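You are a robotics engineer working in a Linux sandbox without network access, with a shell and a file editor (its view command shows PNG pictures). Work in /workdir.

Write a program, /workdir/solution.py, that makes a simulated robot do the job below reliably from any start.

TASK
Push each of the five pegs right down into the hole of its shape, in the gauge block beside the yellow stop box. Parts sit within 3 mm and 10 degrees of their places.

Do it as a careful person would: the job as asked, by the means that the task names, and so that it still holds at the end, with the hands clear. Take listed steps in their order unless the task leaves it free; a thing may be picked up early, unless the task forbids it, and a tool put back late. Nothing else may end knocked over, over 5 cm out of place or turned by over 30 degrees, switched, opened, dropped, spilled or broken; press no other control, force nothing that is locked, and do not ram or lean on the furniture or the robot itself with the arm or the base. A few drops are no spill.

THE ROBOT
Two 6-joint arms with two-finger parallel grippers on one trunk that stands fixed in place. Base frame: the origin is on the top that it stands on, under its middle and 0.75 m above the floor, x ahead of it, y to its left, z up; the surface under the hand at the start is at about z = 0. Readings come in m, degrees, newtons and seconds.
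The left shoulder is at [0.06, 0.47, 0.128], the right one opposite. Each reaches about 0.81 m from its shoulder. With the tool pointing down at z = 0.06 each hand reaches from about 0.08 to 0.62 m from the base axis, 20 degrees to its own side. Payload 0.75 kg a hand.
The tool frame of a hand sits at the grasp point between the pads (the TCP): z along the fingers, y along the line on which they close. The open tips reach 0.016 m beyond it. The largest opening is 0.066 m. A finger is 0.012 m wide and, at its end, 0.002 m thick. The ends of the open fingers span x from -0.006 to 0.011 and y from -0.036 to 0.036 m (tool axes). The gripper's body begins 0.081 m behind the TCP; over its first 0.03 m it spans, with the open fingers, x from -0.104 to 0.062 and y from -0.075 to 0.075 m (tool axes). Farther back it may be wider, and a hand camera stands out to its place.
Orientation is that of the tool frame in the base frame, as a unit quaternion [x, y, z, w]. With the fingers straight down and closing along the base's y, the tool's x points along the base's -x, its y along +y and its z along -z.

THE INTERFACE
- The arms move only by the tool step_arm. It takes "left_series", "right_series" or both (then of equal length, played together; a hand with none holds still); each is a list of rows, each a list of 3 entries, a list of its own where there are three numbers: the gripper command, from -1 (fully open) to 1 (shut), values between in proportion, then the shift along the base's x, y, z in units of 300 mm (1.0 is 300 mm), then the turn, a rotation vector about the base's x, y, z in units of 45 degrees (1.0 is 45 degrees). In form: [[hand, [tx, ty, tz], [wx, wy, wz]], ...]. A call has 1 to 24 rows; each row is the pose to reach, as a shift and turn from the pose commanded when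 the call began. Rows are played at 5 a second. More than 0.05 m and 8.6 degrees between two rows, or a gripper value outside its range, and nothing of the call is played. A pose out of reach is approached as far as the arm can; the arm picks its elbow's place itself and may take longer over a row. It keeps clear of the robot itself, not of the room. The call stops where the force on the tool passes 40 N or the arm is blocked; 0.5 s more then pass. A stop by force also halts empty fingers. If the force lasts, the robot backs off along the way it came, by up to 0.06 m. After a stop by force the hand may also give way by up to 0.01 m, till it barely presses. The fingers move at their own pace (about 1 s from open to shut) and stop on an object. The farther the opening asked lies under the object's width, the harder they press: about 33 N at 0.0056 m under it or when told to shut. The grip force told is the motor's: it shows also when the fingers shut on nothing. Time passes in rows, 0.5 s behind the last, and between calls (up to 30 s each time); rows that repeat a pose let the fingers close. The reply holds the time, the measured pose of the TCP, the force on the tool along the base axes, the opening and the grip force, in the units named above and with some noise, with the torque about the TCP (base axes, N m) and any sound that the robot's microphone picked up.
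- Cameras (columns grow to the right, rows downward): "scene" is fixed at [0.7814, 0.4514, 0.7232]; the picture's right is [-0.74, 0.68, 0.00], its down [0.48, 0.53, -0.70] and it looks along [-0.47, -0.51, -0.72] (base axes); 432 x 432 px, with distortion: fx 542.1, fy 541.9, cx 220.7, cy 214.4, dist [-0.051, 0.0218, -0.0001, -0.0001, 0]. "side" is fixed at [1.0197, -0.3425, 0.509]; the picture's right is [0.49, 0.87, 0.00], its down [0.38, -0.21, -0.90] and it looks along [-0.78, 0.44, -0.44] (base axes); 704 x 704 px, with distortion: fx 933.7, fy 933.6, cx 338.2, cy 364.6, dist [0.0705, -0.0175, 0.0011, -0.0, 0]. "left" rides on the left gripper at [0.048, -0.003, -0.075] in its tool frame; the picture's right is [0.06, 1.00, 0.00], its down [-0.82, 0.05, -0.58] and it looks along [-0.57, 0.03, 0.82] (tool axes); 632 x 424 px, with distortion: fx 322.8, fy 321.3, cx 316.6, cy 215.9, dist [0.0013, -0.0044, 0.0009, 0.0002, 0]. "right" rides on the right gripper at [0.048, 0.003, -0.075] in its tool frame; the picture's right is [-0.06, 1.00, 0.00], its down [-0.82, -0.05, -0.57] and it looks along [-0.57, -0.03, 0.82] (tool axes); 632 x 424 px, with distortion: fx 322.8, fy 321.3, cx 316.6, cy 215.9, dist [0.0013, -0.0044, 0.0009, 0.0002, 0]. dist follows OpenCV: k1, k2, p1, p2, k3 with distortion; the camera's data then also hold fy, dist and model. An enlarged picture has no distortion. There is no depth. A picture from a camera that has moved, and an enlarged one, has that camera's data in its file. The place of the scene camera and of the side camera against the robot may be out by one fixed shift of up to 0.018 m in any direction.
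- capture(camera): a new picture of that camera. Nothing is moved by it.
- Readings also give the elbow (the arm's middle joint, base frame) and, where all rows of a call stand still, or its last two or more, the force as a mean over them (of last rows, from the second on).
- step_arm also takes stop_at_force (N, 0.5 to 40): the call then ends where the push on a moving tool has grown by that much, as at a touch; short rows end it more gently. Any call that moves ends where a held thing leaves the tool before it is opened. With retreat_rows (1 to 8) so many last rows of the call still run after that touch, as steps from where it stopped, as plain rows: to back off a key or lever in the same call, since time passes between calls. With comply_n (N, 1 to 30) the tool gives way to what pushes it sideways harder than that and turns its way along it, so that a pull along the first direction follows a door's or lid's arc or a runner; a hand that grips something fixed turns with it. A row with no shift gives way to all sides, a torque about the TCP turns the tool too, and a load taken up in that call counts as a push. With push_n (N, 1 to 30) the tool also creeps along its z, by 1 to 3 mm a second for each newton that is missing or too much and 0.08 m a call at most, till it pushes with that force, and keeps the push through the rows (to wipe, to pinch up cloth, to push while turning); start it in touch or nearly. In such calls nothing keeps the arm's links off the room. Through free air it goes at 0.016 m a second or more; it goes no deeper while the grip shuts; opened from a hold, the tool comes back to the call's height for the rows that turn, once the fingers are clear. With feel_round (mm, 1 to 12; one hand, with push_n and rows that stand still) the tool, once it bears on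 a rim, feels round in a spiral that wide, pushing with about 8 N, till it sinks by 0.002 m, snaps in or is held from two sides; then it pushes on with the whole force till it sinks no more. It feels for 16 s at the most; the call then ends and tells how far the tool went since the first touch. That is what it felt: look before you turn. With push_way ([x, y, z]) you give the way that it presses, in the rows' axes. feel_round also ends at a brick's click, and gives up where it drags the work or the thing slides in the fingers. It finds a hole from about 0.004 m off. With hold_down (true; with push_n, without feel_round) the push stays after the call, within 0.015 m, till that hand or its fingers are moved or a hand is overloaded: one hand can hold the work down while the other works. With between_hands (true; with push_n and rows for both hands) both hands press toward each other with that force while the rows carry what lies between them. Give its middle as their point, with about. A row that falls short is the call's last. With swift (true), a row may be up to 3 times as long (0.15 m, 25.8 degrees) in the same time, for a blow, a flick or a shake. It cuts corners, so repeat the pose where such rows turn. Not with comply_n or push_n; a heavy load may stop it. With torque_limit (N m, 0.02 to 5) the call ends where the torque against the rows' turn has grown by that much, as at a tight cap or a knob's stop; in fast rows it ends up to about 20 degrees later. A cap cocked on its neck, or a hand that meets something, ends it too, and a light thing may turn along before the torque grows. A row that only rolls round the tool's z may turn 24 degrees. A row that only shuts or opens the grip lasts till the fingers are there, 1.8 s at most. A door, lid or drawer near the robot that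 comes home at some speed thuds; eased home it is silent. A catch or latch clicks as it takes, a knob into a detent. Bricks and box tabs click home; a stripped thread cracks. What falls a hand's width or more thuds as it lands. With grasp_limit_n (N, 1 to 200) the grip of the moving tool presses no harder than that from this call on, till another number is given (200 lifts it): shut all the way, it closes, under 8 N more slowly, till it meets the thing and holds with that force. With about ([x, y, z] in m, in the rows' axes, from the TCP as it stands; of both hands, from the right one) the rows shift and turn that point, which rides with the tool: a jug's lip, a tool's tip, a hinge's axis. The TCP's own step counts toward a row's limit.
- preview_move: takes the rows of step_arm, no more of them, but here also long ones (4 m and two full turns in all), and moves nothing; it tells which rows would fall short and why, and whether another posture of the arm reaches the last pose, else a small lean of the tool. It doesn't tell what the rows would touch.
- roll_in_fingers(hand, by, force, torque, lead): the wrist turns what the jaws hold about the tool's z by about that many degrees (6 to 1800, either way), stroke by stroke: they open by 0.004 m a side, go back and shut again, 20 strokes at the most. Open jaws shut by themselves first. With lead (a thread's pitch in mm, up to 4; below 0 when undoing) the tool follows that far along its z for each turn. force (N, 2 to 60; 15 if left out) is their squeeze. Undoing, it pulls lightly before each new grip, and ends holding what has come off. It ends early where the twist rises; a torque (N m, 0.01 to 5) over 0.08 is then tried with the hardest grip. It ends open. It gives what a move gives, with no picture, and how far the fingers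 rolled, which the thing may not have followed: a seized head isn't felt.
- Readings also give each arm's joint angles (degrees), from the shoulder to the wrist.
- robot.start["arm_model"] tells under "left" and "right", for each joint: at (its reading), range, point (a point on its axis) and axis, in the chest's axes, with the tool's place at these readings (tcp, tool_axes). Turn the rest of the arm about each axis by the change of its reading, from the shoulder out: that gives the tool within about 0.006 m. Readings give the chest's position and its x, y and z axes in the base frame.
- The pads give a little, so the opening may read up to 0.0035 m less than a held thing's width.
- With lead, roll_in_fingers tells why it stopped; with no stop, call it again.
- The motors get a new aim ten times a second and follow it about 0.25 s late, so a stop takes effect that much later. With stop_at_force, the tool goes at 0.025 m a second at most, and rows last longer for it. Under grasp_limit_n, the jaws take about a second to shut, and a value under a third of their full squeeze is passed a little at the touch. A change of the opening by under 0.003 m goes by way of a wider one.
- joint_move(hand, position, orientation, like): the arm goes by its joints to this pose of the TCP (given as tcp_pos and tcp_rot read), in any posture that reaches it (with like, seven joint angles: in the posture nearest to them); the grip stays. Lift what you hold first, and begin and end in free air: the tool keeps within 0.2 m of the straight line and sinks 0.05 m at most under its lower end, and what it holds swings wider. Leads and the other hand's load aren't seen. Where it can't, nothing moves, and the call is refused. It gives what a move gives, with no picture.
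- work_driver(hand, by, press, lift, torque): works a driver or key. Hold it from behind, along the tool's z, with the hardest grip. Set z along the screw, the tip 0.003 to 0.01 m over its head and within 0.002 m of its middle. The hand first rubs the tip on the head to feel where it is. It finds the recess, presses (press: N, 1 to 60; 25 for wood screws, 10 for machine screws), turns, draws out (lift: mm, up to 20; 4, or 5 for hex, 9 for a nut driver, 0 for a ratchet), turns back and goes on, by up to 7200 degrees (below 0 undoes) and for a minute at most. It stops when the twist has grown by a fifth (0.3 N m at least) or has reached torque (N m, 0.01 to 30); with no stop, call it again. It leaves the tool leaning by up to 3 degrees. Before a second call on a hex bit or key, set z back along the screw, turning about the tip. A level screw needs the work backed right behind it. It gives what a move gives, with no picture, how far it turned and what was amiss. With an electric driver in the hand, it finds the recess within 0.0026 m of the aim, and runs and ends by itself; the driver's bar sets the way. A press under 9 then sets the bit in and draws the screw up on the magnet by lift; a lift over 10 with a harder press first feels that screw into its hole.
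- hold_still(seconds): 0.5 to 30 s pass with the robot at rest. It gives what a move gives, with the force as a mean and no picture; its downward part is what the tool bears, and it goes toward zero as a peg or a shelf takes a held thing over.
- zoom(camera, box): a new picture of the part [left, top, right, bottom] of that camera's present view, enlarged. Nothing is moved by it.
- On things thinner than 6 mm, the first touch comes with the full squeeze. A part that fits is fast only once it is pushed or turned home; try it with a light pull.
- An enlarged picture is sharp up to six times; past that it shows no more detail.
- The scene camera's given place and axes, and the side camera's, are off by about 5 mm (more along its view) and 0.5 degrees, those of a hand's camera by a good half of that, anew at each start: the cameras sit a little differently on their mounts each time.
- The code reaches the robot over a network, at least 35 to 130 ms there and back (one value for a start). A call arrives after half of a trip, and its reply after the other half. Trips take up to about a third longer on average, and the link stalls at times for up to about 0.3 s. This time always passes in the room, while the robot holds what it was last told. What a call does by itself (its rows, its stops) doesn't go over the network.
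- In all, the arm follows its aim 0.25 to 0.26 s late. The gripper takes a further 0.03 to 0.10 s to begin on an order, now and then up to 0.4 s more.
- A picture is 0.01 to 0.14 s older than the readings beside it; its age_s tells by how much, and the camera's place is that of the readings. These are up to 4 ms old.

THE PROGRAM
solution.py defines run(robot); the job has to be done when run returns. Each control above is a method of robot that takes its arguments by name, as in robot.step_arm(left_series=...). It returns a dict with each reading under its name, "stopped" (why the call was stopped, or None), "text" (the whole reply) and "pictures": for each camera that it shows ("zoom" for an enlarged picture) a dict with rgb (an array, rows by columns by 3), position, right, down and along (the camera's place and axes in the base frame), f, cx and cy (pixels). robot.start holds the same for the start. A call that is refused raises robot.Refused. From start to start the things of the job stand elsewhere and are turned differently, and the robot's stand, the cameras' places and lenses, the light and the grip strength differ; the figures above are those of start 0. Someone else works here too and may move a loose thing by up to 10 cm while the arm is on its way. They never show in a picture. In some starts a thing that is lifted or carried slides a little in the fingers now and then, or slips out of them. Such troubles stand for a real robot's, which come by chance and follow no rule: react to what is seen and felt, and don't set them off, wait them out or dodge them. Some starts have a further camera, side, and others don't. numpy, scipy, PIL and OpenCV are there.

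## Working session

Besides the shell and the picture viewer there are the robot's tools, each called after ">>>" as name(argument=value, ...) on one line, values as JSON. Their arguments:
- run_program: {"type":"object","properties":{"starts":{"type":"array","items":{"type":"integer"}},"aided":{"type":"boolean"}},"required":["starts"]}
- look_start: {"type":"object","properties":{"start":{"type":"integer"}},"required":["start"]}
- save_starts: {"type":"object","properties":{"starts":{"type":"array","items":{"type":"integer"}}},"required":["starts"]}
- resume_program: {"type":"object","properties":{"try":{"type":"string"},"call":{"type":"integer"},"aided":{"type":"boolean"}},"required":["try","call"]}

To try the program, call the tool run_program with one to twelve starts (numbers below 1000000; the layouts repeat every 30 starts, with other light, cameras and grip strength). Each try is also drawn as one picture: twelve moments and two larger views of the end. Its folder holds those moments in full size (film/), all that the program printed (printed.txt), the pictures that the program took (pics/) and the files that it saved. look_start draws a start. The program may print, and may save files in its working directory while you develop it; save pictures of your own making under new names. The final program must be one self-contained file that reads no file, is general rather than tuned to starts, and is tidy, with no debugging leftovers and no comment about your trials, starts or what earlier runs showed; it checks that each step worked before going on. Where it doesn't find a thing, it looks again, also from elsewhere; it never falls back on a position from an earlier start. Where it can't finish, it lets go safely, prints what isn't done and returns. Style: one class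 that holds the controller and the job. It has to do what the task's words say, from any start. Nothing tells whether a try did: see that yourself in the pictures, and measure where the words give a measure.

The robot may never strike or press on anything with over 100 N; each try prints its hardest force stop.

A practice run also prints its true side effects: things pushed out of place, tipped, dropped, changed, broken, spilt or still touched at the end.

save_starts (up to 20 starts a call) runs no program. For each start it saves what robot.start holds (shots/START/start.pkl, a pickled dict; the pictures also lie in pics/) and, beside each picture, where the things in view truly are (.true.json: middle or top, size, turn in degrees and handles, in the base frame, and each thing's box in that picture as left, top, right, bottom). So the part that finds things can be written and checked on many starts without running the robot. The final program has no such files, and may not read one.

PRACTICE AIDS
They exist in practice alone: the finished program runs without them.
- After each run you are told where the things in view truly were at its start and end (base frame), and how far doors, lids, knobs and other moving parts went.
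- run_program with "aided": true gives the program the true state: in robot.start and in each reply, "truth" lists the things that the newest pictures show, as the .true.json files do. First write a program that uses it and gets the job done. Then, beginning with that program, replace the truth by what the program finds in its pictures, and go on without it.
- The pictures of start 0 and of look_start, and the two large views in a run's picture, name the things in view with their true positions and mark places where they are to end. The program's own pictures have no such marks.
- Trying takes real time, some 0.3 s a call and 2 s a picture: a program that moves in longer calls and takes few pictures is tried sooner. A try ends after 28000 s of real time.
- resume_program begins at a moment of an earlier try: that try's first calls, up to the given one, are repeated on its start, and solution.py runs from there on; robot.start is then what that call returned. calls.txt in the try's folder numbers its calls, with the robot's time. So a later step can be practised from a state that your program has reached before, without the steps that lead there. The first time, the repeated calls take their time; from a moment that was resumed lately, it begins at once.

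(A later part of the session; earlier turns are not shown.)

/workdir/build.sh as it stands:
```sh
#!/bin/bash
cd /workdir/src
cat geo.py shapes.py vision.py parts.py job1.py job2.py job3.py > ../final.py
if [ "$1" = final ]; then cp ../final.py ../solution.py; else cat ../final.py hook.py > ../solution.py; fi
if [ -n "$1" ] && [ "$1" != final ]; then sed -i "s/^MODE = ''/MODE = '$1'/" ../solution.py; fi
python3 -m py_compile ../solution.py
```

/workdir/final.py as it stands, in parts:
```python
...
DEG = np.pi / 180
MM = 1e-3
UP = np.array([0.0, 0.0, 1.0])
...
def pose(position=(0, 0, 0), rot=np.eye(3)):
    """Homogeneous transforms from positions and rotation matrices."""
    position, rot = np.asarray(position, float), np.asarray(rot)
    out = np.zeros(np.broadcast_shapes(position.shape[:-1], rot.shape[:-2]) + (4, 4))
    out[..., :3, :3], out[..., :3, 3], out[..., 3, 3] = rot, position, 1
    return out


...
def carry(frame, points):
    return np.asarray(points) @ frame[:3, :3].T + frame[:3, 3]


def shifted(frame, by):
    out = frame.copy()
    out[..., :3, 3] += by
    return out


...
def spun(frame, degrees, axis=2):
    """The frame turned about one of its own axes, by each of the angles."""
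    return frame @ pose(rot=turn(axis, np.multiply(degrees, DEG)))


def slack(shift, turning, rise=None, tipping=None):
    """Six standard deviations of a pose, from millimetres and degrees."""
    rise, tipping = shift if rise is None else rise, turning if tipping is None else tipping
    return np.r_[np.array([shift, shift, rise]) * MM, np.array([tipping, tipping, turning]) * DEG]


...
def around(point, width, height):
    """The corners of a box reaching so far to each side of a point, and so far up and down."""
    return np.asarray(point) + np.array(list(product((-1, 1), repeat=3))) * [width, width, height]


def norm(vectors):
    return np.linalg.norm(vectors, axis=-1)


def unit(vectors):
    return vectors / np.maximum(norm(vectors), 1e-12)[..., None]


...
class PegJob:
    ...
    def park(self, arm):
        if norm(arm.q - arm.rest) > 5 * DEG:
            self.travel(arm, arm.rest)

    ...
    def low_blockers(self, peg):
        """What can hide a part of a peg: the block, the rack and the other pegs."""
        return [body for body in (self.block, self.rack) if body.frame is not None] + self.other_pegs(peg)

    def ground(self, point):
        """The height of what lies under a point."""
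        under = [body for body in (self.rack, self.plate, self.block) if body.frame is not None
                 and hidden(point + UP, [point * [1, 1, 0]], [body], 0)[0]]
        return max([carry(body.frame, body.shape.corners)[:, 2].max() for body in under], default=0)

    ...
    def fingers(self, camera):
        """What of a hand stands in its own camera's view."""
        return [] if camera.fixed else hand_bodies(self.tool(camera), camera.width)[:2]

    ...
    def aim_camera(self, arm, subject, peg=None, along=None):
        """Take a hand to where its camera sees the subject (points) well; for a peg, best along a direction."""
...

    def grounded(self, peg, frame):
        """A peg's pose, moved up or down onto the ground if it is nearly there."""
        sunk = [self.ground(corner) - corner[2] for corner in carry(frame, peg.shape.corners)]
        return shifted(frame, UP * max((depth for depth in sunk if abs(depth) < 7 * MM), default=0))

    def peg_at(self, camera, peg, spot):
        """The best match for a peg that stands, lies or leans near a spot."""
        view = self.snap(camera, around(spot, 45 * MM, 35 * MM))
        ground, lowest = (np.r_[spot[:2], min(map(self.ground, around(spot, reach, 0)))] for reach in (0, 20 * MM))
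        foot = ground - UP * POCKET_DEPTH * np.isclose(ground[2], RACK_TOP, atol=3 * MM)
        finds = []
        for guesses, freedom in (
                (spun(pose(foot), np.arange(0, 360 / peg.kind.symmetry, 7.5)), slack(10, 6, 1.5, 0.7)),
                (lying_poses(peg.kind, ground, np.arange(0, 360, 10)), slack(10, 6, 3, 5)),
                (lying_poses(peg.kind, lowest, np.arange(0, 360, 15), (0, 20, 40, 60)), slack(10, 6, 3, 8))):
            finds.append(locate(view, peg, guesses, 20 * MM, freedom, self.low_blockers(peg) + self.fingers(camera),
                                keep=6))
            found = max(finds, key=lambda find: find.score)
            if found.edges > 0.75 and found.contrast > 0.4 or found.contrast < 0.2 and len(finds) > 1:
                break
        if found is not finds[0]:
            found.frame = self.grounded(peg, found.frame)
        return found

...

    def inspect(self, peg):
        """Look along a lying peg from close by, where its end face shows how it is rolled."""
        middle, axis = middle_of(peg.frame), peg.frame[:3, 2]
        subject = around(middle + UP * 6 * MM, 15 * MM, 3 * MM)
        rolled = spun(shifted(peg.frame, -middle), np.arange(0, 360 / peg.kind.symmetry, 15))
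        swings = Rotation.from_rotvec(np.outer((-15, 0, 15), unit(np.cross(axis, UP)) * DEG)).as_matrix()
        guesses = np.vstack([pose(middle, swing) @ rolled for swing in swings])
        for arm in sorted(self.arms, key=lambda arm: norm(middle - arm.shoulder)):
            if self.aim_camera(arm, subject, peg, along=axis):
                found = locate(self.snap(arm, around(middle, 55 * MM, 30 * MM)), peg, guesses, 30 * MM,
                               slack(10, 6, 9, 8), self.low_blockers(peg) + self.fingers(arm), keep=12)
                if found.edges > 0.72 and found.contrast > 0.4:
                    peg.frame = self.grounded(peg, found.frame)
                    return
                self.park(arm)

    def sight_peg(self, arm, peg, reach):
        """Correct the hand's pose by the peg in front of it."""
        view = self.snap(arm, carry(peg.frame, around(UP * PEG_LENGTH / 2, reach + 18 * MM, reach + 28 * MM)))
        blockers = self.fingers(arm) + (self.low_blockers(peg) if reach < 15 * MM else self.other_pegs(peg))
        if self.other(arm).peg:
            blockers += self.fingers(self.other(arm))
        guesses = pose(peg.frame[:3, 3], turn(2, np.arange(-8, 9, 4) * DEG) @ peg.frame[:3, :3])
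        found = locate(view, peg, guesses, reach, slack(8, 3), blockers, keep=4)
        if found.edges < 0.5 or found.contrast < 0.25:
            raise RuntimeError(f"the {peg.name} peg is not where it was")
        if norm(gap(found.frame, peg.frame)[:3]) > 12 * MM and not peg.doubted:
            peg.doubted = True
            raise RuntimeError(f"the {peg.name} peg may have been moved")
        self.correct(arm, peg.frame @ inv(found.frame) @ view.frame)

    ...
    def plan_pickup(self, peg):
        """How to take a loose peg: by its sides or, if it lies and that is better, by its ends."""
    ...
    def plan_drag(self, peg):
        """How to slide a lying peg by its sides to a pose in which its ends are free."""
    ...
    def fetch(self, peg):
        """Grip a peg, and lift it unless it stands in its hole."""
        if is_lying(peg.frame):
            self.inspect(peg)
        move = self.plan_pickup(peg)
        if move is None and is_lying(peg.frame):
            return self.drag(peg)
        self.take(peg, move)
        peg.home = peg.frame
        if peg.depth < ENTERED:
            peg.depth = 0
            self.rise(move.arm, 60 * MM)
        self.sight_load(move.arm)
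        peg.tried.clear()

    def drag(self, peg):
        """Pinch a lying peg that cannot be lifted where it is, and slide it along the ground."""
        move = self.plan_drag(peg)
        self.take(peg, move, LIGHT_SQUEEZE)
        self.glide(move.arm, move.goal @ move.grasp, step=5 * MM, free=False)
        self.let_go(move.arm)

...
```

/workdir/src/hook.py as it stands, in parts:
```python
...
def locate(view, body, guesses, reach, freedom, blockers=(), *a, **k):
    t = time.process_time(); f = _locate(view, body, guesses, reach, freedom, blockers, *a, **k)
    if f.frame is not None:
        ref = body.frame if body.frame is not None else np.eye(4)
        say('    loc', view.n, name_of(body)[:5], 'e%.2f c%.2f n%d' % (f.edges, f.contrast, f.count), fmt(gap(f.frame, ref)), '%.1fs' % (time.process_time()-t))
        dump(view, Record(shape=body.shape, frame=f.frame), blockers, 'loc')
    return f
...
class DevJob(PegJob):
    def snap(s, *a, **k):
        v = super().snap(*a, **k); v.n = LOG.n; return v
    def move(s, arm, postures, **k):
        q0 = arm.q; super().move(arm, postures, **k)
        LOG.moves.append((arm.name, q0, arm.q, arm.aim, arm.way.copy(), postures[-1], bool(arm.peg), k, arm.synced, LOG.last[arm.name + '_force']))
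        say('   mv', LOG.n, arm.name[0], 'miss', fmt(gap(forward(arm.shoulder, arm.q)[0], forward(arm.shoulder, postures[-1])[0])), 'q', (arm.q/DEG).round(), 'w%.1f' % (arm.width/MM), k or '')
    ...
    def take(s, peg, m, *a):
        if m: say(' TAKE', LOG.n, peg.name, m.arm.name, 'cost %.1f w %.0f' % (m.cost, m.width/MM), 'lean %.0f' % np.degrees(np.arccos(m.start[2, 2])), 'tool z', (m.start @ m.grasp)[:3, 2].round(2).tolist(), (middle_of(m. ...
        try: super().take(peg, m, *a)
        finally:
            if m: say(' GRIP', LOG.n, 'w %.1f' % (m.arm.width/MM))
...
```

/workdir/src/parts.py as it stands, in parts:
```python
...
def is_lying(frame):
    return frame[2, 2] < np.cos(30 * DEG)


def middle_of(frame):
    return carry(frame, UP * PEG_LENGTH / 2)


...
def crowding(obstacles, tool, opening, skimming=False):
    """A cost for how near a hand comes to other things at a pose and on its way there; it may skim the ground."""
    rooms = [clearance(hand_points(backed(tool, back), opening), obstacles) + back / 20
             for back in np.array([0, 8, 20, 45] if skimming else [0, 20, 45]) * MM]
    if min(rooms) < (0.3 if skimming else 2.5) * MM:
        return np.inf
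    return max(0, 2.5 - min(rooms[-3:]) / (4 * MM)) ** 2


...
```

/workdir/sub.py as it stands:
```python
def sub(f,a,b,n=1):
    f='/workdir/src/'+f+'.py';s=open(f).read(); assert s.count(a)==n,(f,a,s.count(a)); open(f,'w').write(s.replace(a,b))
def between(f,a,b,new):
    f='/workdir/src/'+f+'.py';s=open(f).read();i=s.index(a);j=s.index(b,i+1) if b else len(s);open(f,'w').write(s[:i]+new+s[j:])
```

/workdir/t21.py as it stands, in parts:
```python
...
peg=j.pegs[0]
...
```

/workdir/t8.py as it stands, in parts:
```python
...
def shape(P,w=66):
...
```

```bash
cd /workdir; n=$(grep -n "> fetch" runs/013_start28/dev.txt | head -1| cut -d: -f1); tail -n +$n runs/013_start28/dev.txt | grep -v "SEAT\|block e\|rack e" | cut -c1-150 | head -100; echo; n=$(grep -n "> fetch" runs/013_start58/dev.txt | head -1| cut -d: -f1); tail -n +$((n-18)) runs/013_start58/dev.txt | head -30 | cut -c1-150
```

```text
 > fetch 25 36.9 triangular
 > inspect 25 36.9 triangular
   mv 26 r miss [-1.1  4.   0.8  0.4 -0.1 -0.2] q [ 71.  23.  82. -10.  72.  88.] w65.9 
    loc 27 trian e0.92 c0.95 n134 [-2.5  4.6  1.6 -0.5 -0.  -0.4] 1.2s
 PLAN triangular none
 > drag 27 47.2 triangular
 TAKE 27 triangular right cost 13.8 w 22 lean 90 tool z [0.16, -0.07, -0.98] [ 335. -128.   16.]
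   mv 29 r miss [ 3.2 -2.5  1.5 -0.1 -0.2 -0.2] q [ 59.  29.  81. -10.  68. -96.] w65.9 
    loc 30 trian e0.89 c1.00 n163 [ 1.2 -1.7 -5.5  0.5 -0.8 -0.2] 0.5s
   mv 31 r miss [ 1.7 -0.2  0.8 -0.1 -0.2 -0.1] q [ 59.  32.  85. -11.  60. -94.] w38.0 
    loc 32 trian e0.91 c0.97 n132 [ 0.4  0.8  0.1  0.1 -0.1  0.1] 0.4s
   mv 33 r miss [ 0.3 -0.  -0.  -0.2 -0.  -0.3] q [ 59.  33.  86. -11.  59. -93.] w38.0 
   mv 34 r miss [-0.3  0.5  1.4 -0.1 -0.2  0.1] q [ 58.  35.  87. -12.  55. -93.] w38.0 
    loc 35 trian e0.94 c0.75 n109 [-0.1  0.6 -0.3 -0.2 -0.4 -0. ] 0.3s
   mv 36 r miss [ 1.  -0.4  1.2  0.3 -0.1  0.2] q [ 58.  35.  87. -12.  54. -93.] w38.0 
   mv 37 r miss [0.8 0.4 1.2 0.2 0.  0.2] q [ 58.  35.  87. -12.  54. -93.] w38.0 
   mv 38 r miss [ 0.7  0.2  1.   0.1 -0.1  0.2] q [ 58.  36.  87. -12.  54. -93.] w37.3 
 GRIP 39 w 27.3
   mv 40 r miss [-2.8  4.3  2.9  0.3  0.2  1.2] q [ 55.  44.  72.  -4.  71. -27.] w21.0 {'free': False}
 > let_go 40 95.8 right
   mv 41 r miss [-0.4  0.3  0.2 -0.1  0.3 -0.5] q [ 55.  44.  72.  -4.  72. -27.] w20.9 {'push': 1}
   mv 43 r miss [-0.5 -0.9 -4.8 -0.7  0.5  0.1] q [ 56.  42.  65.  -4.  82. -28.] w30.7 {'free': False}
 > survey 44 103.2
   mv 45 r miss [-1.  -0.5  0.3 -0.2 -0.6 -0.2] q [ -7. -15. 100.  -0.  95.  -7.] w65.8 
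    loc 48 trian e0.33 c0.34 n125 [  1.9  11.8 -18.7  85.1 -28.4 -18.8] 0.6s
    loc 48 trian e0.89 c0.72 n145 [   6.7   51.5   -9.7   -0.6    0.1 -175.9] 0.7s
 FOUND 48 triangular (array([ 328., -108.,    8.]), 90)
 > fetch 48 108.0 triangular
 > inspect 48 108.0 triangular
   mv 49 r miss [-0.8  1.6  0.9  0.2 -0.4  0.3] q [ 27.   6. 112.  22.  52. -76.] w65.8 
    loc 50 trian e0.89 c0.86 n171 [  -5.9    3.5    3.4   -4.8 -118.5    1. ] 1.2s
 PLAN triangular none
 TAKE 50 triangular right cost 20.2 w 55 lean 90 tool z [-0.02, -0.01, -1.0] [ 321. -132.    9.]
   mv 51 r miss [-0.2 -1.3 -1.8 -0.3  0.5 -0.3] q [51. 31. 80.  1. 69. 53.] w65.8 
    loc 52 trian e0.90 c0.71 n145 [ 1.6  0.3  4.3  0.1 -0.3 -0.4] 0.4s
   mv 53 r miss [-1.  -0.6 -1.  -0.1  0.5 -0.3] q [51. 34. 83.  1. 63. 53.] w65.8 
    loc 54 trian e0.82 c0.88 n141 [ 0.6  0.4 -0.3 -0.2  0.7 -0.1] 0.4s
   mv 55 r miss [ 0.6 -0.5 -1.2  0.2  0.1 -0.3] q [51. 34. 82.  1. 62. 53.] w65.8 
   mv 56 r miss [ 0.3  1.3  1.1 -0.3 -0.   0.4] q [51. 37. 84.  1. 59. 53.] w65.8 
   mv 57 r miss [ 0.3 -0.3 -1.   0.2  0.  -0.2] q [51. 37. 84.  1. 58. 53.] w65.8 
    loc 58 trian e0.91 c1.00 n82 [-0.7 -0.1  1.9  1.2  0.1  0.8] 0.3s
   mv 59 r miss [ 0.2 -0.6 -1.7 -0.3  0.2  0.1] q [51. 36. 85.  2. 57. 51.] w66.0 
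   mv 60 r miss [ 0.2 -0.6 -1.7 -0.2  0.2  0.1] q [51. 36. 85.  2. 57. 51.] w66.3 
   mv 61 r miss [-0.5 -0.  -1.9 -0.2  0.2  0.1] q [51. 36. 85.  2. 57. 51.] w66.2 
   mv 62 r miss [-0.3 -0.  -1.9 -0.  -0.  -0.4] q [51. 36. 85.  2. 57. 52.] w66.2 
   mv 63 r miss [ 0.7  1.1  0.2  0.1 -0.1  0.3] q [51. 36. 85.  2. 57. 51.] w66.2 
 GRIP 64 w 54.2
   mv 65 r miss [ 0.5 -2.2 -2.9 -0.4  0.2 -0.2] q [51. 31. 80.  2. 67. 52.] w54.2 
    loc 66 trian e0.92 c1.00 n78 [ 0.3  1.3 -0.1  0.  -0.4  0.3] 0.2s
 > deliver 66 147.8 right
 > hand_over 66 147.8 right
   mv 67 r miss [-1.5 -0.5 -3.8 -0.3  0.   0.2] q [ 49.  28. 102. 109.  39. -40.] w54.2 
    loc 68 trian e0.89 c0.93 n79 [-0.3  0.   0.1 -0.3  0.1  0.1] 0.2s
 PLAN triangular left direct cost 7.9 tilt 15 w 28 [558. 214.  44.] 0.1s
 TAKE 68 triangular left cost 7.9 w 28 lean 21 tool z [0.0, -0.58, -0.81] [293.   9. 132.]
   mv 69 l miss [ 0.3  1.1  1.1  0.3 -0.4  0.1] q [-51.  15.  84. -26.  54.  52.] w66.2 
    loc 70 trian e0.81 c0.88 n108 [ 5.3  0.5 -4.4  0.   0.5 -0.5] 0.5s
   mv 71 l miss [-0.5  1.1  0.8  0.  -0.2 -0.3] q [-51.  20.  86. -30.  49.  56.] w43.9 
    loc 72 trian e0.90 c0.98 n113 [-0.4  0.4 -0.1 -0.6  0.1 -0.3] 0.4s
   mv 73 l miss [ 0.6  0.6 -1.1  0.  -0.2  0.2] q [-51.  20.  86. -31.  48.  58.] w43.9 
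   mv 74 l miss [-1.7  0.1 -2.3  0.   0.3  0.1] q [-53.  24.  86. -32.  44.  58.] w43.9 
   mv 75 l miss [ 1.4  0.3  0.4  0.3 -0.2  0.4] q [-53.  24.  85. -31.  45.  57.] w43.9 
   mv 76 l miss [ 0.1 -0.1  1.4 -0.1 -0.  -0.1] q [-52.  24.  85. -32.  45.  58.] w43.9 
    loc 77 trian e0.90 c1.00 n115 [-1.1 -0.7 -1.3 -0.3  0.1 -0.9] 0.5s
   mv 78 l miss [-0.6  1.  -1.  -0.   0.1 -0. ] q [-52.  24.  86. -33.  45.  60.] w43.9 
   mv 79 l miss [ 0.3  0.1 -0.9 -0.1  0.  -0. ] q [-52.  24.  86. -33.  45.  60.] w43.9 
 GRIP 80 w 27.9
   mv 82 r miss [ 0.5 -0.2  0.1 -0.1 -0.   0. ] q [ 43.  20. 110. 102.  43. -37.] w66.1 {'free': False}
   mv 84 r miss [-0.6 -0.   1.5 -0.1 -0.4 -0. ] q [ -7. -15. 100.  -0.  95.  -7.] w66.1 
 > deliver 84 183.0 left
    loc 85 trian e0.94 c1.00 n119 [ 0.8 -0.5 -1.1  0.2  0.1  0.4] 0.3s
 PLAN triangular left direct cost 7.1 tilt 15 w 28 [558. 214.  44.] 0.0s
 > insert 85 183.0 left
   mv 86 l miss [-0.4 -1.4 -2.4 -0.2  0.3 -0.5] q [-30.  45.  45.   9.  77. -37.] w27.9 
   mv 87 r miss [ 0.5 -0.3 -1.7 -0.1  0.  -0.3] q [ 41.  51.  33.  18.  70. -37.] w66.1 
    loc 88 trian e0.92 c1.00 n115 [-0.   0.2  0.   0.2 -0.6  0.8] 0.2s
    loc 89 trian e0.89 c0.99 n112 [ 0.3  1.4 -0.9  0.1  1.3 -0.4] 0.3s
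    joint 88 blo e0.78 n201 | 89 blo e0.91 n210 | 88 tri e0.92 n112 | 89 tri e0.87 n113
    joint 88 blo e0.76 n199 | 89 blo e0.91 n210 | 88 tri e0.69 n109 | 89 tri e0.85 n114
    joint 88 blo e0.77 n199 | 89 blo e0.92 n210 | 88 tri e0.92 n116 | 89 tri e0.90 n110
  TIP [ 0.5  0.8 41.6  0.   0.8  0. ] held [ 0.   0.2 -0.2 -0.4 -0.8 -0.7]
   mv 90 l miss [-0.1 -0.1 -2.6  0.   0.4  0.1] q [-30.  45.  51.   9.  71. -38.] w27.9 
    loc 91 trian e0.92 c1.00 n115 [-0.  -0.  -0.1 -0.1  0.1 -0.1] 0.2s
    loc 92 trian e0.93 c1.00 n101 [ 1.1  1.3 -0.9  0.1  0.4 -0.1] 0.3s
    joint 91 blo e0.77 n157 | 92 blo e0.89 n217 | 91 tri e0.92 n113 | 92 tri e0.93 n98
    joint 91 blo e0.77 n157 | 92 blo e0.88 n217 | 91 tri e0.91 n113 | 92 tri e0.93 n99
    joint 91 blo e0.76 n158 | 92 blo e0.88 n217 | 91 tri e0.92 n116 | 92 tri e0.94 n99
  TIP [ 0.3  0.1 10.9  0.2  0.6  0. ] held [ 0.1  0.2 -0.1 -0.3 -0.7 -0.6]
   mv 93 l miss [-1.1  1.3 -4.9  0.3  0.6  0.1] q [-30.  45.  53.   9.  69. -39.] w27.9 
   mv 94 l miss [ 0.9  0.3 -1.1  0.1  0.1 -0.2] q [-30.  45.  53.   9.  69. -38.] w27.9 
   mv 95 l miss [ 0.8 -0.1 -0.8  0.   0.1 -0.2] q [-30.  45.  53.   9.  69. -39.] w27.9 
    loc 96 trian e0.92 c1.00 n118 [ 0.  -0.  -0.1 -0.   0.1  0.1] 0.2s
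    loc 97 trian e0.91 c1.00 n102 [ 0.5  1.4 -0.8 -0.1  0.4 -0.2] 0.2s
    joint 96 blo e0.77 n149 | 97 blo e0.92 n192 | 96 tri e0.92 n116 | 97 tri e0.92 n99
    joint 96 blo e0.76 n149 | 97 blo e0.92 n192 | 96 tri e0.92 n117 | 97 tri e0.92 n100
    joint 96 blo e0.75 n149 | 97 blo e0.92 n191 | 96 tri e0.92 n120 | 97 tri e0.92 n101
  TIP [ 0.8 -0.4  3.2  0.3  0.3 -0.1] held [ 0.1  0.2  0.  -0.2 -0.5 -0.5]
   mv 98 l miss [ 0.3 -0.6 -3.3  0.   0.3  0.2] q [-30.  45.  53.   9.  68. -39.] w27.9 
   mv 99 l miss [ 0.1  0.3 -3.3  0.1  0.3  0.2] q [-30.  45.  53.   9.  68. -39.] w27.9 
   mv 100 l miss [-0.3  0.5 -2.   0.1  0.2  0. ] q [-30.  45.  54.   9.  68. -39.] w27.9 

    loc 9 block e0.86 c0.61 n359 [-1.9 -5.4  3.  -0.8 -0.2 -2.6] 1.0s
   mv 10 l miss [-1.9  0.4  3.5  0.3 -1.1 -0.1] q [  7. -16. 100.   0.  95.   8.] w66.0 
 > calibrate 10 23.2 right
   mv 11 r miss [-2.3 -0.3 -0.9  0.2 -0.1  0.1] q [54. 40. 47. -3. 74. 10.] w65.9 
    loc 12 finge e0.90 c0.77 n119 [-6.8 -3.2  2.9  0.2 -0.2 -0.1] 0.2s
    loc 12 block e0.88 c0.46 n466 [-2.9  7.2  6.9  1.1  0.1  0.8] 1.3s
   mv 13 r miss [-2.3  0.6  4.5 -0.  -1.1 -0. ] q [ -7. -16. 100.   0.  95.  -7.] w65.9 
    loc 15 trian e0.45 c0.52 n121 [ 354.  -133.5    0.    -0.     0.1   71.4] 0.5s
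    loc 15 trian e0.88 c0.94 n165 [ 319.6 -114.9    7.5  -30.7   91.   -63.1] 0.6s
 FOUND 15 triangular (array([ 320., -115.,    8.]), 90)
    loc 17 squar e0.87 c0.56 n106 [293.1 105.6   0.   -0.1  -0.3  27. ] 0.6s
 FOUND 17 square (array([293., 106.,   0.]), 0)
    loc 19 hexag e0.90 c0.53 n130 [ 254.9 -196.1   -0.1   -0.1   -0.2   31.9] 0.7s
 FOUND 19 hexagonal (array([ 255., -196.,   -0.]), 0)
    loc 21 half- e0.88 c0.55 n116 [222.8 -61.7  -0.    0.1  -0.2  30.4] 0.8s
 FOUND 21 half-round (array([223., -62.,  -0.]), 0)
    loc 23 flat e0.83 c1.00 n89 [289.8 -55.5   4.1   0.   -0.1  88.1] 0.8s
 FOUND 23 flat (array([290., -56.,   4.]), 0)
 > fetch 23 35.3 triangular
 > inspect 23 35.3 triangular
   mv 24 r miss [-0.7  0.5  1.   0.3  0.  -0. ] q [69. 23. 83. -9. 72. 87.] w65.9 
    loc 25 trian e0.91 c0.94 n123 [ -3.8   4.2  -0.2 110.6 -44.5   0.3] 1.2s
 PLAN triangular none
 > drag 25 46.4 triangular
 TROUBLE 25 no hand can take the triangular peg
 > retreat 25 46.4 left
 > retreat 25 46.4 right
 > survey 25 46.4
   mv 26 r miss [-1.   0.9  1.3 -0.1 -0.8  0.1] q [ -7. -15. 100.  -0.  95.  -7.] w65.9 
    loc 27 block e0.91 c0.71 n524 [ 1.   0.2 -2.   0.8 -0.2  0.3] 0.9s
```

View /workdir/runs/013_start28/film.png

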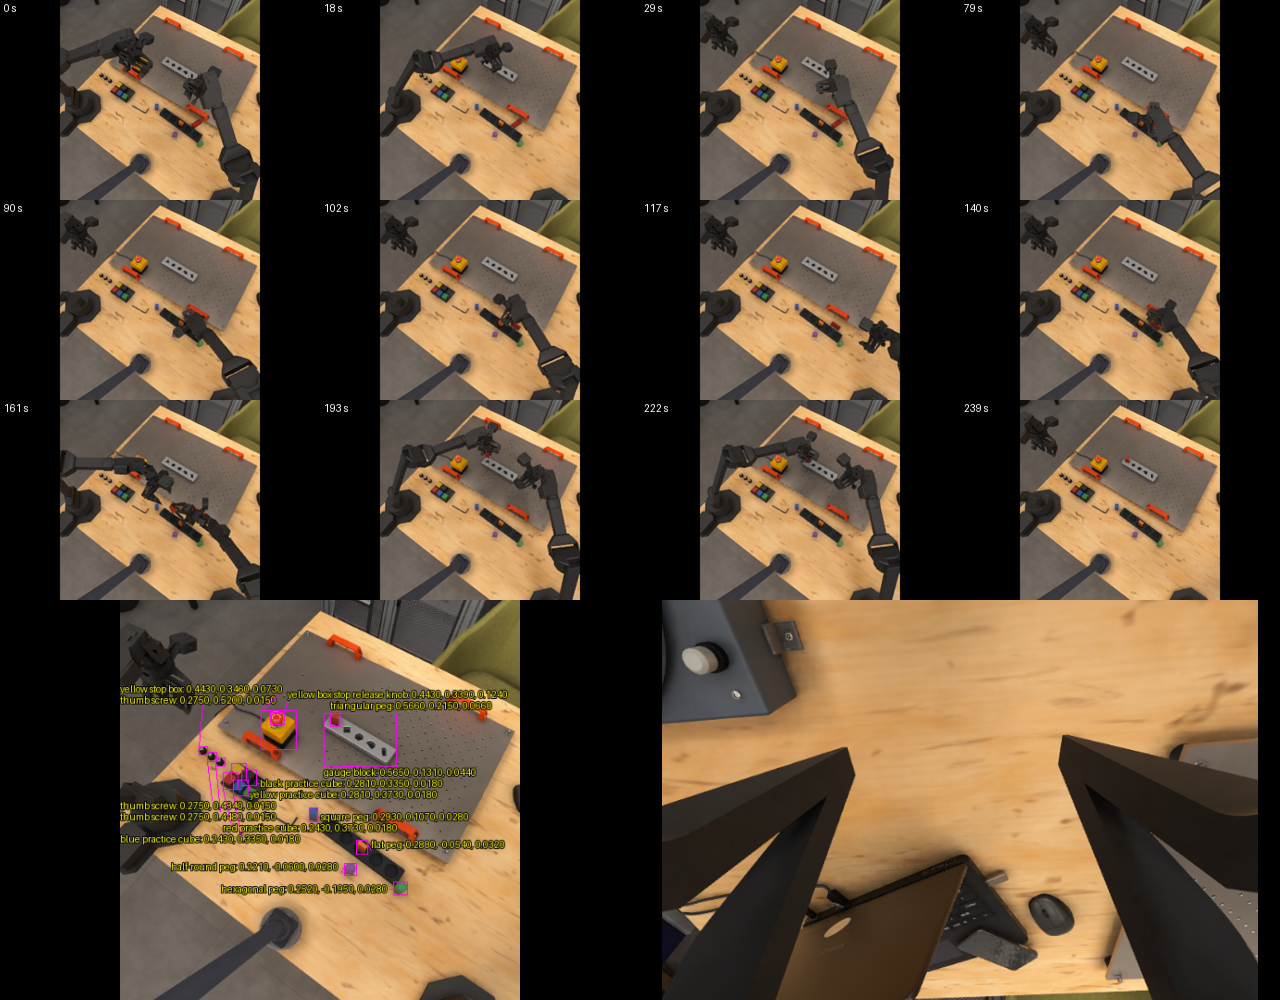

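```bash
cd /workdir && cat > e5.py <<'EOF'
from sub import *
between('job2','    def grounded','    def peg_at','''    def grounded(self, peg, frame):
        """A lying peg's pose, moved up or down onto the ground if it is nearly there."""
        lowest = min(carry(frame, peg.shape.corners), key=lambda corner: corner[2])
        sunk = self.ground(middle_of(frame) if abs(frame[2, 2]) < 0.1 else lowest) - lowest[2]
        return shifted(frame, UP * sunk * (abs(sunk) < 11 * MM))

''')
between('job2','    def inspect','    def sight_peg','''    def inspect(self, peg):
        """Look along a lying peg from close by, where its end face shows how it is rolled."""
        middle, axis, blockers = middle_of(peg.frame), peg.frame[:3, 2], self.low_blockers(peg)
        rolled = spun(shifted(peg.frame, -middle), np.arange(0, 360 / peg.kind.symmetry, 15))
        swings = Rotation.from_rotvec(np.outer((-15, 0, 15), unit(np.cross(axis, UP)) * DEG)).as_matrix()
        guesses = np.vstack([pose(middle, swing) @ rolled for swing in swings])
        area = around(middle, 55 * MM, 30 * MM)
        distant = self.snap(self.fixed[0], area)
        for arm in sorted(self.arms, key=lambda arm: norm(middle - arm.shoulder)):
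            if self.aim_camera(arm, around(middle + UP * 6 * MM, 15 * MM, 3 * MM), peg, along=axis):
                close = locate(self.snap(arm, area), peg, guesses, 30 * MM, slack(10, 6, 9, 8),
                               blockers + self.fingers(arm), keep=12)
                if close.edges > 0.72 and close.contrast > 0.4:
                    frame = self.grounded(peg, close.frame)
                    placed = locate(distant, peg, [frame], 15 * MM, slack(5, 1, rise=0.5), blockers)
                    peg.frame = placed.frame if placed.edges > 0.6 else frame
                    return
                self.park(arm)

''')
sub('parts','''    if min(rooms) < (0.3 if skimming else 2.5) * MM:
        return np.inf
    return max(0, 2.5 - min(rooms[-3:]) / (4 * MM)) ** 2
''','''    lacking = (0.3 if skimming else 2.5) - min(rooms) / MM
    return max(0, 2.5 - min(rooms[-3:]) / (4 * MM)) ** 2 + (lacking > 0) * (30 + 5 * lacking ** 2)
''')
EOF
python3 e5.py && ./build.sh drop && python3 t21.py | head -3
```

```text
None 8.554506778717041
('right', 17.8, 'tilt', 80, 'w', 22, array([ 344., -162.,    8.]), 38) 11.70885968208313 [ 349.2 -125.9    8.6] [ 340.7 -134.4    8.6] 157.43217757629876 97.43217757629876
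('right', 20.1, 'tilt', 134, 'w', 55, array([ 344., -162.,    8.]), 38) 9.050182580947876 [-0.008, 0.011, -1.0]
```

```bash
cd /workdir && cat > e6.py <<'EOF'
from sub import *
sub('job3','''        move = self.plan_pickup(peg)
        if move is None and is_lying(peg.frame):
            return self.drag(peg)
''','''        move = self.plan_pickup(peg)
        cost = move.cost if move else np.inf
        if is_lying(peg.frame) and cost > 45 and (slide := self.plan_drag(peg)) and slide.cost + 25 < cost:
            return self.drag(peg, slide)
''')
sub('job3','''    def drag(self, peg):''','''    def drag(self, peg, move):''')
sub('job3','''        move = self.plan_drag(peg)
        self.take(peg, move, LIGHT''','''        self.take(peg, move, LIGHT''')
EOF
python3 e6.py && ./build.sh drop
```

```text
(no output)
```

>>> run_program(starts=[58,61,62,64])

```text
start 58: the program ran to its end; ended at 925 s after 502 calls; force stops 0; side effects: none; picture: runs/014_start58/film.png
truly, at the start (base frame, m): gauge block middle [0.565, 0.131, 0.044], turned -91.0 degrees; triangular peg middle [0.342, -0.128, 0.006], turned 67.0 degrees; square peg middle [0.293, 0.107, 0.028], turned 117.0 degrees; hexagonal peg middle [0.252, -0.195, 0.028], turned -180.0 degrees; half-round peg middle [0.221, -0.06, 0.028], turned 28.0 degrees; flat peg middle [0.289, -0.054, 0.032], turned -93.0 degrees; peg rack middle [0.289, -0.054, 0.007], turned -93.0 degrees; yellow box stop release knob middle [0.443, 0.339, 0.124], turned to -0.0 degrees (shut 0.0, open 40.0); yellow box stop button middle [0.443, 0.339, 0.112], slid to -0.0 (shut 0.0, open 0.005); green practice cube middle [0.243, 0.297, 0.018], turned -88.0 degrees; hex key middle [0.245, 0.19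, 0.003], turned -86.0 degrees; black practice cube middle [0.281, 0.335, 0.018], turned -89.0 degrees; yellow stop box middle [0.443, 0.346, 0.073], turned -89.0 degrees; blue practice cube middle [0.243, 0.335, 0.018], turned -90.0 degrees; cube tray middle [0.262, 0.335, 0.008], turned -90.0 degrees; yellow practice cube middle [0.281, 0.373, 0.018], turned -91.0 degrees
truly, at the end (base frame, m): gauge block middle [0.565, 0.131, 0.044], turned -91.0 degrees; triangular peg middle [0.565, 0.215, 0.066], turned 69.0 degrees; square peg middle [0.566, 0.175, 0.066], turned 124.0 degrees; hexagonal peg middle [0.565, 0.131, 0.066], turned -131.0 degrees; half-round peg middle [0.564, 0.087, 0.066], turned -20.0 degrees; flat peg middle [0.563, 0.043, 0.066], turned -146.0 degrees; thumb screw middle [0.275, 0.484, 0.015], turned -90.0 degrees; thumb screw middle [0.275, 0.52, 0.015], turned -90.0 degrees; thumb screw middle [0.275, 0.448, 0.015], turned -90.0 degrees; yellow box stop release knob middle [0.443, 0.339, 0.124], turned to -0.0 degrees (shut 0.0, open 40.0); yellow practice cube middle [0.281, 0.373, 0.018], turned -91.0 degrees; yellow box stop button middle [0.443, 0.339, 0.112], slid to -0.0 (shut 0.0, open 0.005); red practice cube middle [0.243, 0.373, 0.018], turned -92.0 degrees; black practice cube middle [0.281, 0.335, 0.018], turned -89.0 degrees; blue practice cube middle [0.243, 0.335, 0.018], turned -90.0 degrees; yellow stop box middle [0.443, 0.346, 0.073], turned -89.0 degrees
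truly, parts that move: yellow box stop release knob turns from 0 (shut) to 40 (open) degrees: -0 at the start, -0 to -0 on the way, -0 at the end; yellow box stop button slides from 0 (shut) to 5 (open) mm: -0 at the start, -0 to -0 on the way, -0 at the end; laptop lid turns from 0 (shut) to 113 (open) degrees: 113.1 at the start, 113.1 to 113.1 on the way, 113.1 at the end; laptop enter key slides from 0 (shut) to 1 (open) mm: -0 at the start, -0 to -0 on the way, -0 at the end; turntable power switch turns from 0 (shut) to 60 (open) degrees: 0 at the start, 0 to 0 on the way, 0 at the end; turntable mode switch turns from 0 (shut) to 60 (open) degrees: 0 at the start, 0 to 0 on the way, 0 at the end
Trouble: the flat peg slipped out of the fingers
Trouble: the half-round peg slipped out of the fingers
Trouble: the hexagonal peg slipped out of the fingers
Trouble: the square peg slipped out of the fingers
All five pegs are right down.
depths [17.8, 17.5, 18.3, 18.6, 18.2] calls 502 clock 917.4

start 61: the program ran to its end; ended at 896 s after 498 calls; force stops 0; side effects: none; picture: runs/014_start61/film.png
truly, at the start (base frame, m): gauge block middle [0.44, 0.099, 0.044], turned 132.0 degrees; triangular peg middle [0.277, -0.106, 0.028], turned -55.0 degrees; square peg middle [0.207, 0.096, 0.028], turned -126.0 degrees; hexagonal peg middle [0.174, -0.196, 0.028], turned -128.0 degrees; half-round peg middle [0.164, 0.01, 0.028], turned 39.0 degrees; flat peg middle [0.23, -0.05, 0.032], turned -90.0 degrees; peg rack middle [0.23, -0.05, 0.007], turned -90.0 degrees; yellow box stop release knob middle [0.415, 0.35, 0.124], turned to -0.0 degrees (shut 0.0, open 40.0); yellow stop box middle [0.415, 0.357, 0.073], turned -90.0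 degrees; green practice cube middle [0.193, 0.297, 0.018], turned -88.0 degrees; hex key middle [0.195, 0.19, 0.003], turned -86.0 degrees; black practice cube middle [0.231, 0.335, 0.018], turned -89.0 degrees; blue practice cube middle [0.193, 0.335, 0.018], turned -90.0 degrees; cube tray middle [0.212, 0.335, 0.008], turned -90.0 degrees; yellow practice cube middle [0.231, 0.373, 0.018], turned -91.0 degrees; red practice cube middle [0.193, 0.373, 0.018], turned -92.0 degrees
truly, at the end (base frame, m): gauge block middle [0.44, 0.099, 0.044], turned 132.0 degrees; triangular peg middle [0.497, 0.031, 0.066], turned 52.0 degrees; square peg middle [0.47, 0.066, 0.066], turned 77.0 degrees; hexagonal peg middle [0.441, 0.099, 0.066], turned -87.0 degrees; half-round peg middle [0.411, 0.132, 0.066], turned -157.0 degrees; flat peg middle [0.382, 0.164, 0.066], turned -103.0 degrees; yellow box stop release knob middle [0.415, 0.35, 0.124], turned to -0.0 degrees (shut 0.0, open 40.0); thumb screw middle [0.225, 0.484, 0.015], turned -90.0 degrees; thumb screw middle [0.225, 0.52, 0.015], turned -90.0 degrees; thumb screw middle [0.225, 0.448, 0.015], turned -90.0 degrees; yellow practice cube middle [0.231, 0.373, 0.018], turned -91.0 degrees; yellow stop box middle [0.415, 0.357, 0.073], turned -90.0 degrees; red practice cube middle [0.193, 0.373, 0.018], turned -92.0 degrees; black practice cube middle [0.231, 0.335, 0.018], turned -89.0 degrees; blue practice cube middle [0.193, 0.335, 0.018], turned -90.0 degrees; cube tray middle [0.212, 0.335, 0.008], turned -90.0 degrees
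truly, parts that move: yellow box stop release knob turns from 0 (shut) to 40 (open) degrees: -0 at the start, -0 to -0 on the way, -0 at the end; yellow box stop button slides from 0 (shut) to 5 (open) mm: -0 at the start, -0 to -0 on the way, -0 at the end; laptop lid turns from 0 (shut) to 113 (open) degrees: 113.1 at the start, 113.1 to 113.1 on the way, 113.1 at the end; turntable disc turns from 0 (shut) to 360 (open) degrees: 0 at the start, 0 to 0 on the way, 0 at the end; laptop enter key slides from 0 (shut) to 1 (open) mm: -0 at the start, -0 to -0 on the way, -0 at the end; mouse wheel turns from 0 (shut) to 360 (open) degrees: -0 at the start, -0 to -0 on the way, -0 at the end; laptop F5 key slides from 0 (shut) to 1 (open) mm: -0 at the start, -0 to -0 on the way, -0 at the end
Trouble: the triangular peg slipped out of the fingers
Trouble: the square peg slipped out of the fingers
Trouble: the hexagonal peg slipped out of the fingers
Trouble: the half-round peg slipped out of the fingers
Trouble: the flat peg slipped out of the fingers
All five pegs are right down.
depths [17.9, 17.2, 18.9, 18.5, 16.9] calls 498 clock 889.9

start 62: the program ran to its end; ended at 1413 s after 632 calls; force stops 0; side effects: none; picture: runs/014_start62/film.png
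truly, at the start (base frame, m): gauge block middle [0.57, 0.088, 0.044], turned -88.0 degrees; triangular peg middle [0.227, -0.052, 0.028], turned -11.0 degrees; square peg middle [0.22, 0.088, 0.028], turned -9.0 degrees; hexagonal peg middle [0.224, -0.17, 0.028], turned -68.0 degrees; half-round peg middle [0.229, 0.014, 0.028], turned 38.0 degrees; flat peg middle [0.28, -0.05, 0.032], turned -90.0 degrees; yellow box stop release knob middle [0.463, 0.319, 0.124], turned to -0.0 degrees (shut 0.0, open 40.0); yellow box stop button middle [0.463, 0.319, 0.112], slid to -0.0 (shut 0.0, open 0.005); yellow stop box middle [0.463, 0.326, 0.073], turned -89.0 degrees; peg rack middle [0.28, -0.05, 0.007], turned -90.0 degrees; black practice cube middle [0.281, 0.335, 0.018], turned -89.0 degrees; green practice cube middle [0.243, 0.297, 0.018], turned -88.0 degrees; blue practice cube middle [0.243, 0.335, 0.018], turned -90.0 degrees; yellow practice cube middle [0.281, 0.373, 0.018], turned -91.0 degrees; cube tray middle [0.262, 0.335, 0.008], turned -90.0 degrees; red practice cube middle [0.243, 0.373, 0.018], turned -92.0 degrees
truly, at the end (base frame, m): gauge block middle [0.57, 0.088, 0.044], turned -88.0 degrees; triangular peg middle [0.565, 0.18, 0.066], turned -48.0 degrees; square peg middle [0.569, 0.132, 0.066], turned 37.0 degrees; hexagonal peg middle [0.57, 0.088, 0.066], turned -70.0 degrees; half-round peg middle [0.572, 0.044, 0.066], turned -18.0 degrees; flat peg middle [0.385, -0.067, 0.006], turned 174.0 degrees; thumb screw middle [0.275, 0.484, 0.015], turned -90.0 degrees; thumb screw middle [0.275, 0.52, 0.015], turned -90.0 degrees; thumb screw middle [0.275, 0.448, 0.015], turned -90.0 degrees; yellow practice cube middle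 [0.281, 0.373, 0.018], turned -91.0 degrees; red practice cube middle [0.243, 0.373, 0.018], turned -92.0 degrees; black practice cube middle [0.281, 0.335, 0.018], turned -89.0 degrees; blue practice cube middle [0.243, 0.335, 0.018], turned -90.0 degrees; yellow box stop release knob middle [0.463, 0.319, 0.124], turned to -0.0 degrees (shut 0.0, open 40.0); yellow box stop button middle [0.463, 0.319, 0.112], slid to -0.0 (shut 0.0, open 0.005); cube tray middle [0.262, 0.335, 0.008], turned -90.0 degrees
truly, parts that move: yellow box stop release knob turns from 0 (shut) to 40 (open) degrees: -0 at the start, -0 to -0 on the way, -0 at the end; yellow box stop button slides from 0 (shut) to 5 (open) mm: -0 at the start, -0 to -0 on the way, -0 at the end; turntable power switch turns from 0 (shut) to 60 (open) degrees: 0 at the start, 0 to 0 on the way, 0 at the end; turntable disc turns from 0 (shut) to 360 (open) degrees: 0 at the start, 0 to 0 on the way, 0 at the end; turntable mode switch turns from 0 (shut) to 60 (open) degrees: 0 at the start, 0 to 0 on the way, 0 at the end; turntable speed switch turns from 0 (shut) to 60 (open) degrees: 0 at the start, 0 to 0 on the way, 0 at the end; laptop enter key slides from 0 (shut) to 1 (open) mm: -0 at the start, -0 to -0 on the way, -0 at the end; laptop lid turns from 0 (shut) to 113 (open) degrees: 113.1 at the start, 113.1 to 113.1 on the way, 113.1 at the end
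Trouble: the flat peg slipped out of the fingers
Trouble: no hand can take the flat peg
Trouble: no hand can take the flat peg
Trouble: the half-round peg slipped out of the fingers
Trouble: the hexagonal peg slipped out of the fingers
Trouble: the hexagonal peg may have been moved
Trouble: the square peg slipped out of the fingers
Trouble: the triangular peg slipped out of the fingers
Trouble: no hand can take the flat peg
Trouble: the flat peg may have been moved
Trouble: no hand can take the flat peg
Trouble: the flat peg may have been moved
Trouble: no hand can take the flat peg
Trouble: no hand can take the flat peg
Not pushed right down: the flat peg(s).
depths [18.3, 16.7, 18.5, 18.3, 0.0] calls 632 clock 1406.9

start 64: the program ran to its end; ended at 1268 s after 644 calls; force stops 0; side effects: none; picture: runs/014_start64/film.png
truly, at the start (base frame, m): gauge block middle [0.523, 0.083, 0.044], turned -124.0 degrees; triangular peg middle [0.235, -0.094, 0.028], turned -127.0 degrees; square peg middle [0.335, 0.08, 0.028], turned 64.0 degrees; hexagonal peg middle [0.334, -0.165, 0.028], turned 140.0 degrees; half-round peg middle [0.28, 0.0, 0.032], turned -90.0 degrees; flat peg middle [0.28, -0.05, 0.032], turned -90.0 degrees; yellow box stop release knob middle [0.465, 0.327, 0.124], turned to -0.0 degrees (shut 0.0, open 40.0); peg rack middle [0.28, -0.05, 0.007], turned -90.0 degrees; hex key middle [0.245, 0.19, 0.003], turned -86.0 degrees; green practice cube middle [0.243, 0.297, 0.018], turned -88.0 degrees; yellow stop box middle [0.465, 0.334, 0.073], turned -89.0 degrees; black practice cube middle [0.281, 0.335, 0.018], turned -89.0 degrees; blue practice cube middle [0.243, 0.335, 0.018], turned -90.0 degrees;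 cube tray middle [0.262, 0.335, 0.008], turned -90.0 degrees; yellow practice cube middle [0.281, 0.373, 0.018], turned -91.0 degrees; red practice cube middle [0.243, 0.373, 0.018], turned -92.0 degrees
truly, at the end (base frame, m): gauge block middle [0.523, 0.083, 0.044], turned -124.0 degrees; triangular peg middle [0.576, 0.155, 0.066], turned 156.0 degrees; square peg middle [0.548, 0.12, 0.066], turned 1.0 degrees; hexagonal peg middle [0.523, 0.083, 0.066], turned -103.0 degrees; half-round peg middle [0.498, 0.047, 0.066], turned -54.0 degrees; flat peg middle [0.474, 0.01, 0.066], turned -179.0 degrees; thumb screw middle [0.275, 0.484, 0.015], turned -90.0 degrees; thumb screw middle [0.275, 0.52, 0.015], turned -90.0 degrees; thumb screw middle [0.275, 0.448, 0.015], turned -90.0 degrees; yellow practice cube middle [0.281, 0.373, 0.018], turned -91.0 degrees; red practice cube middle [0.243, 0.373, 0.018], turned -92.0 degrees; yellow box stop release knob middle [0.465, 0.327, 0.124], turned to -0.0 degrees (shut 0.0, open 40.0); black practice cube middle [0.281, 0.335, 0.018], turned -89.0 degrees; blue practice cube middle [0.243, 0.335, 0.018], turned -90.0 degrees; cube tray middle [0.262, 0.335, 0.008], turned -90.0 degrees; green practice cube middle [0.243, 0.297, 0.018], turned -88.0 degrees
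truly, parts that move: yellow box stop release knob turns from 0 (shut) to 40 (open) degrees: -0 at the start, -0 to -0 on the way, -0 at the end; turntable power switch turns from 0 (shut) to 60 (open) degrees: 0 at the start, 0 to 0 on the way, 0 at the end; turntable disc turns from 0 (shut) to 360 (open) degrees: 0 at the start, 0 to 0 on the way, 0 at the end; turntable mode switch turns from 0 (shut) to 60 (open) degrees: 0 at the start, 0 to 0 on the way, 0 at the end; yellow box stop button slides from 0 (shut) to 5 (open) mm: -0 at the start, -0 to -0 on the way, -0 at the end; turntable speed switch turns from 0 (shut) to 60 (open) degrees: 0 at the start, 0 to 0 on the way, 0 at the end; laptop enter key slides from 0 (shut) to 1 (open) mm: -0 at the start, -0 to -0 on the way, -0 at the end; laptop lid turns from 0 (shut) to 113 (open) degrees: 113.1 at the start, 113.1 to 113.1 on the way, 113.1 at the end
Trouble: the flat peg slipped out of the fingers
Trouble: the half-round peg slipped out of the fingers
Trouble: the hexagonal peg slipped out of the fingers
Trouble: the square peg slipped out of the fingers
Trouble: the triangular peg slipped out of the fingers
Trouble: no hand can take the triangular peg
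All five pegs are right down.
depths [18.8, 18.7, 18.1, 17.6, 17.5] calls 644 clock 1266.3
```

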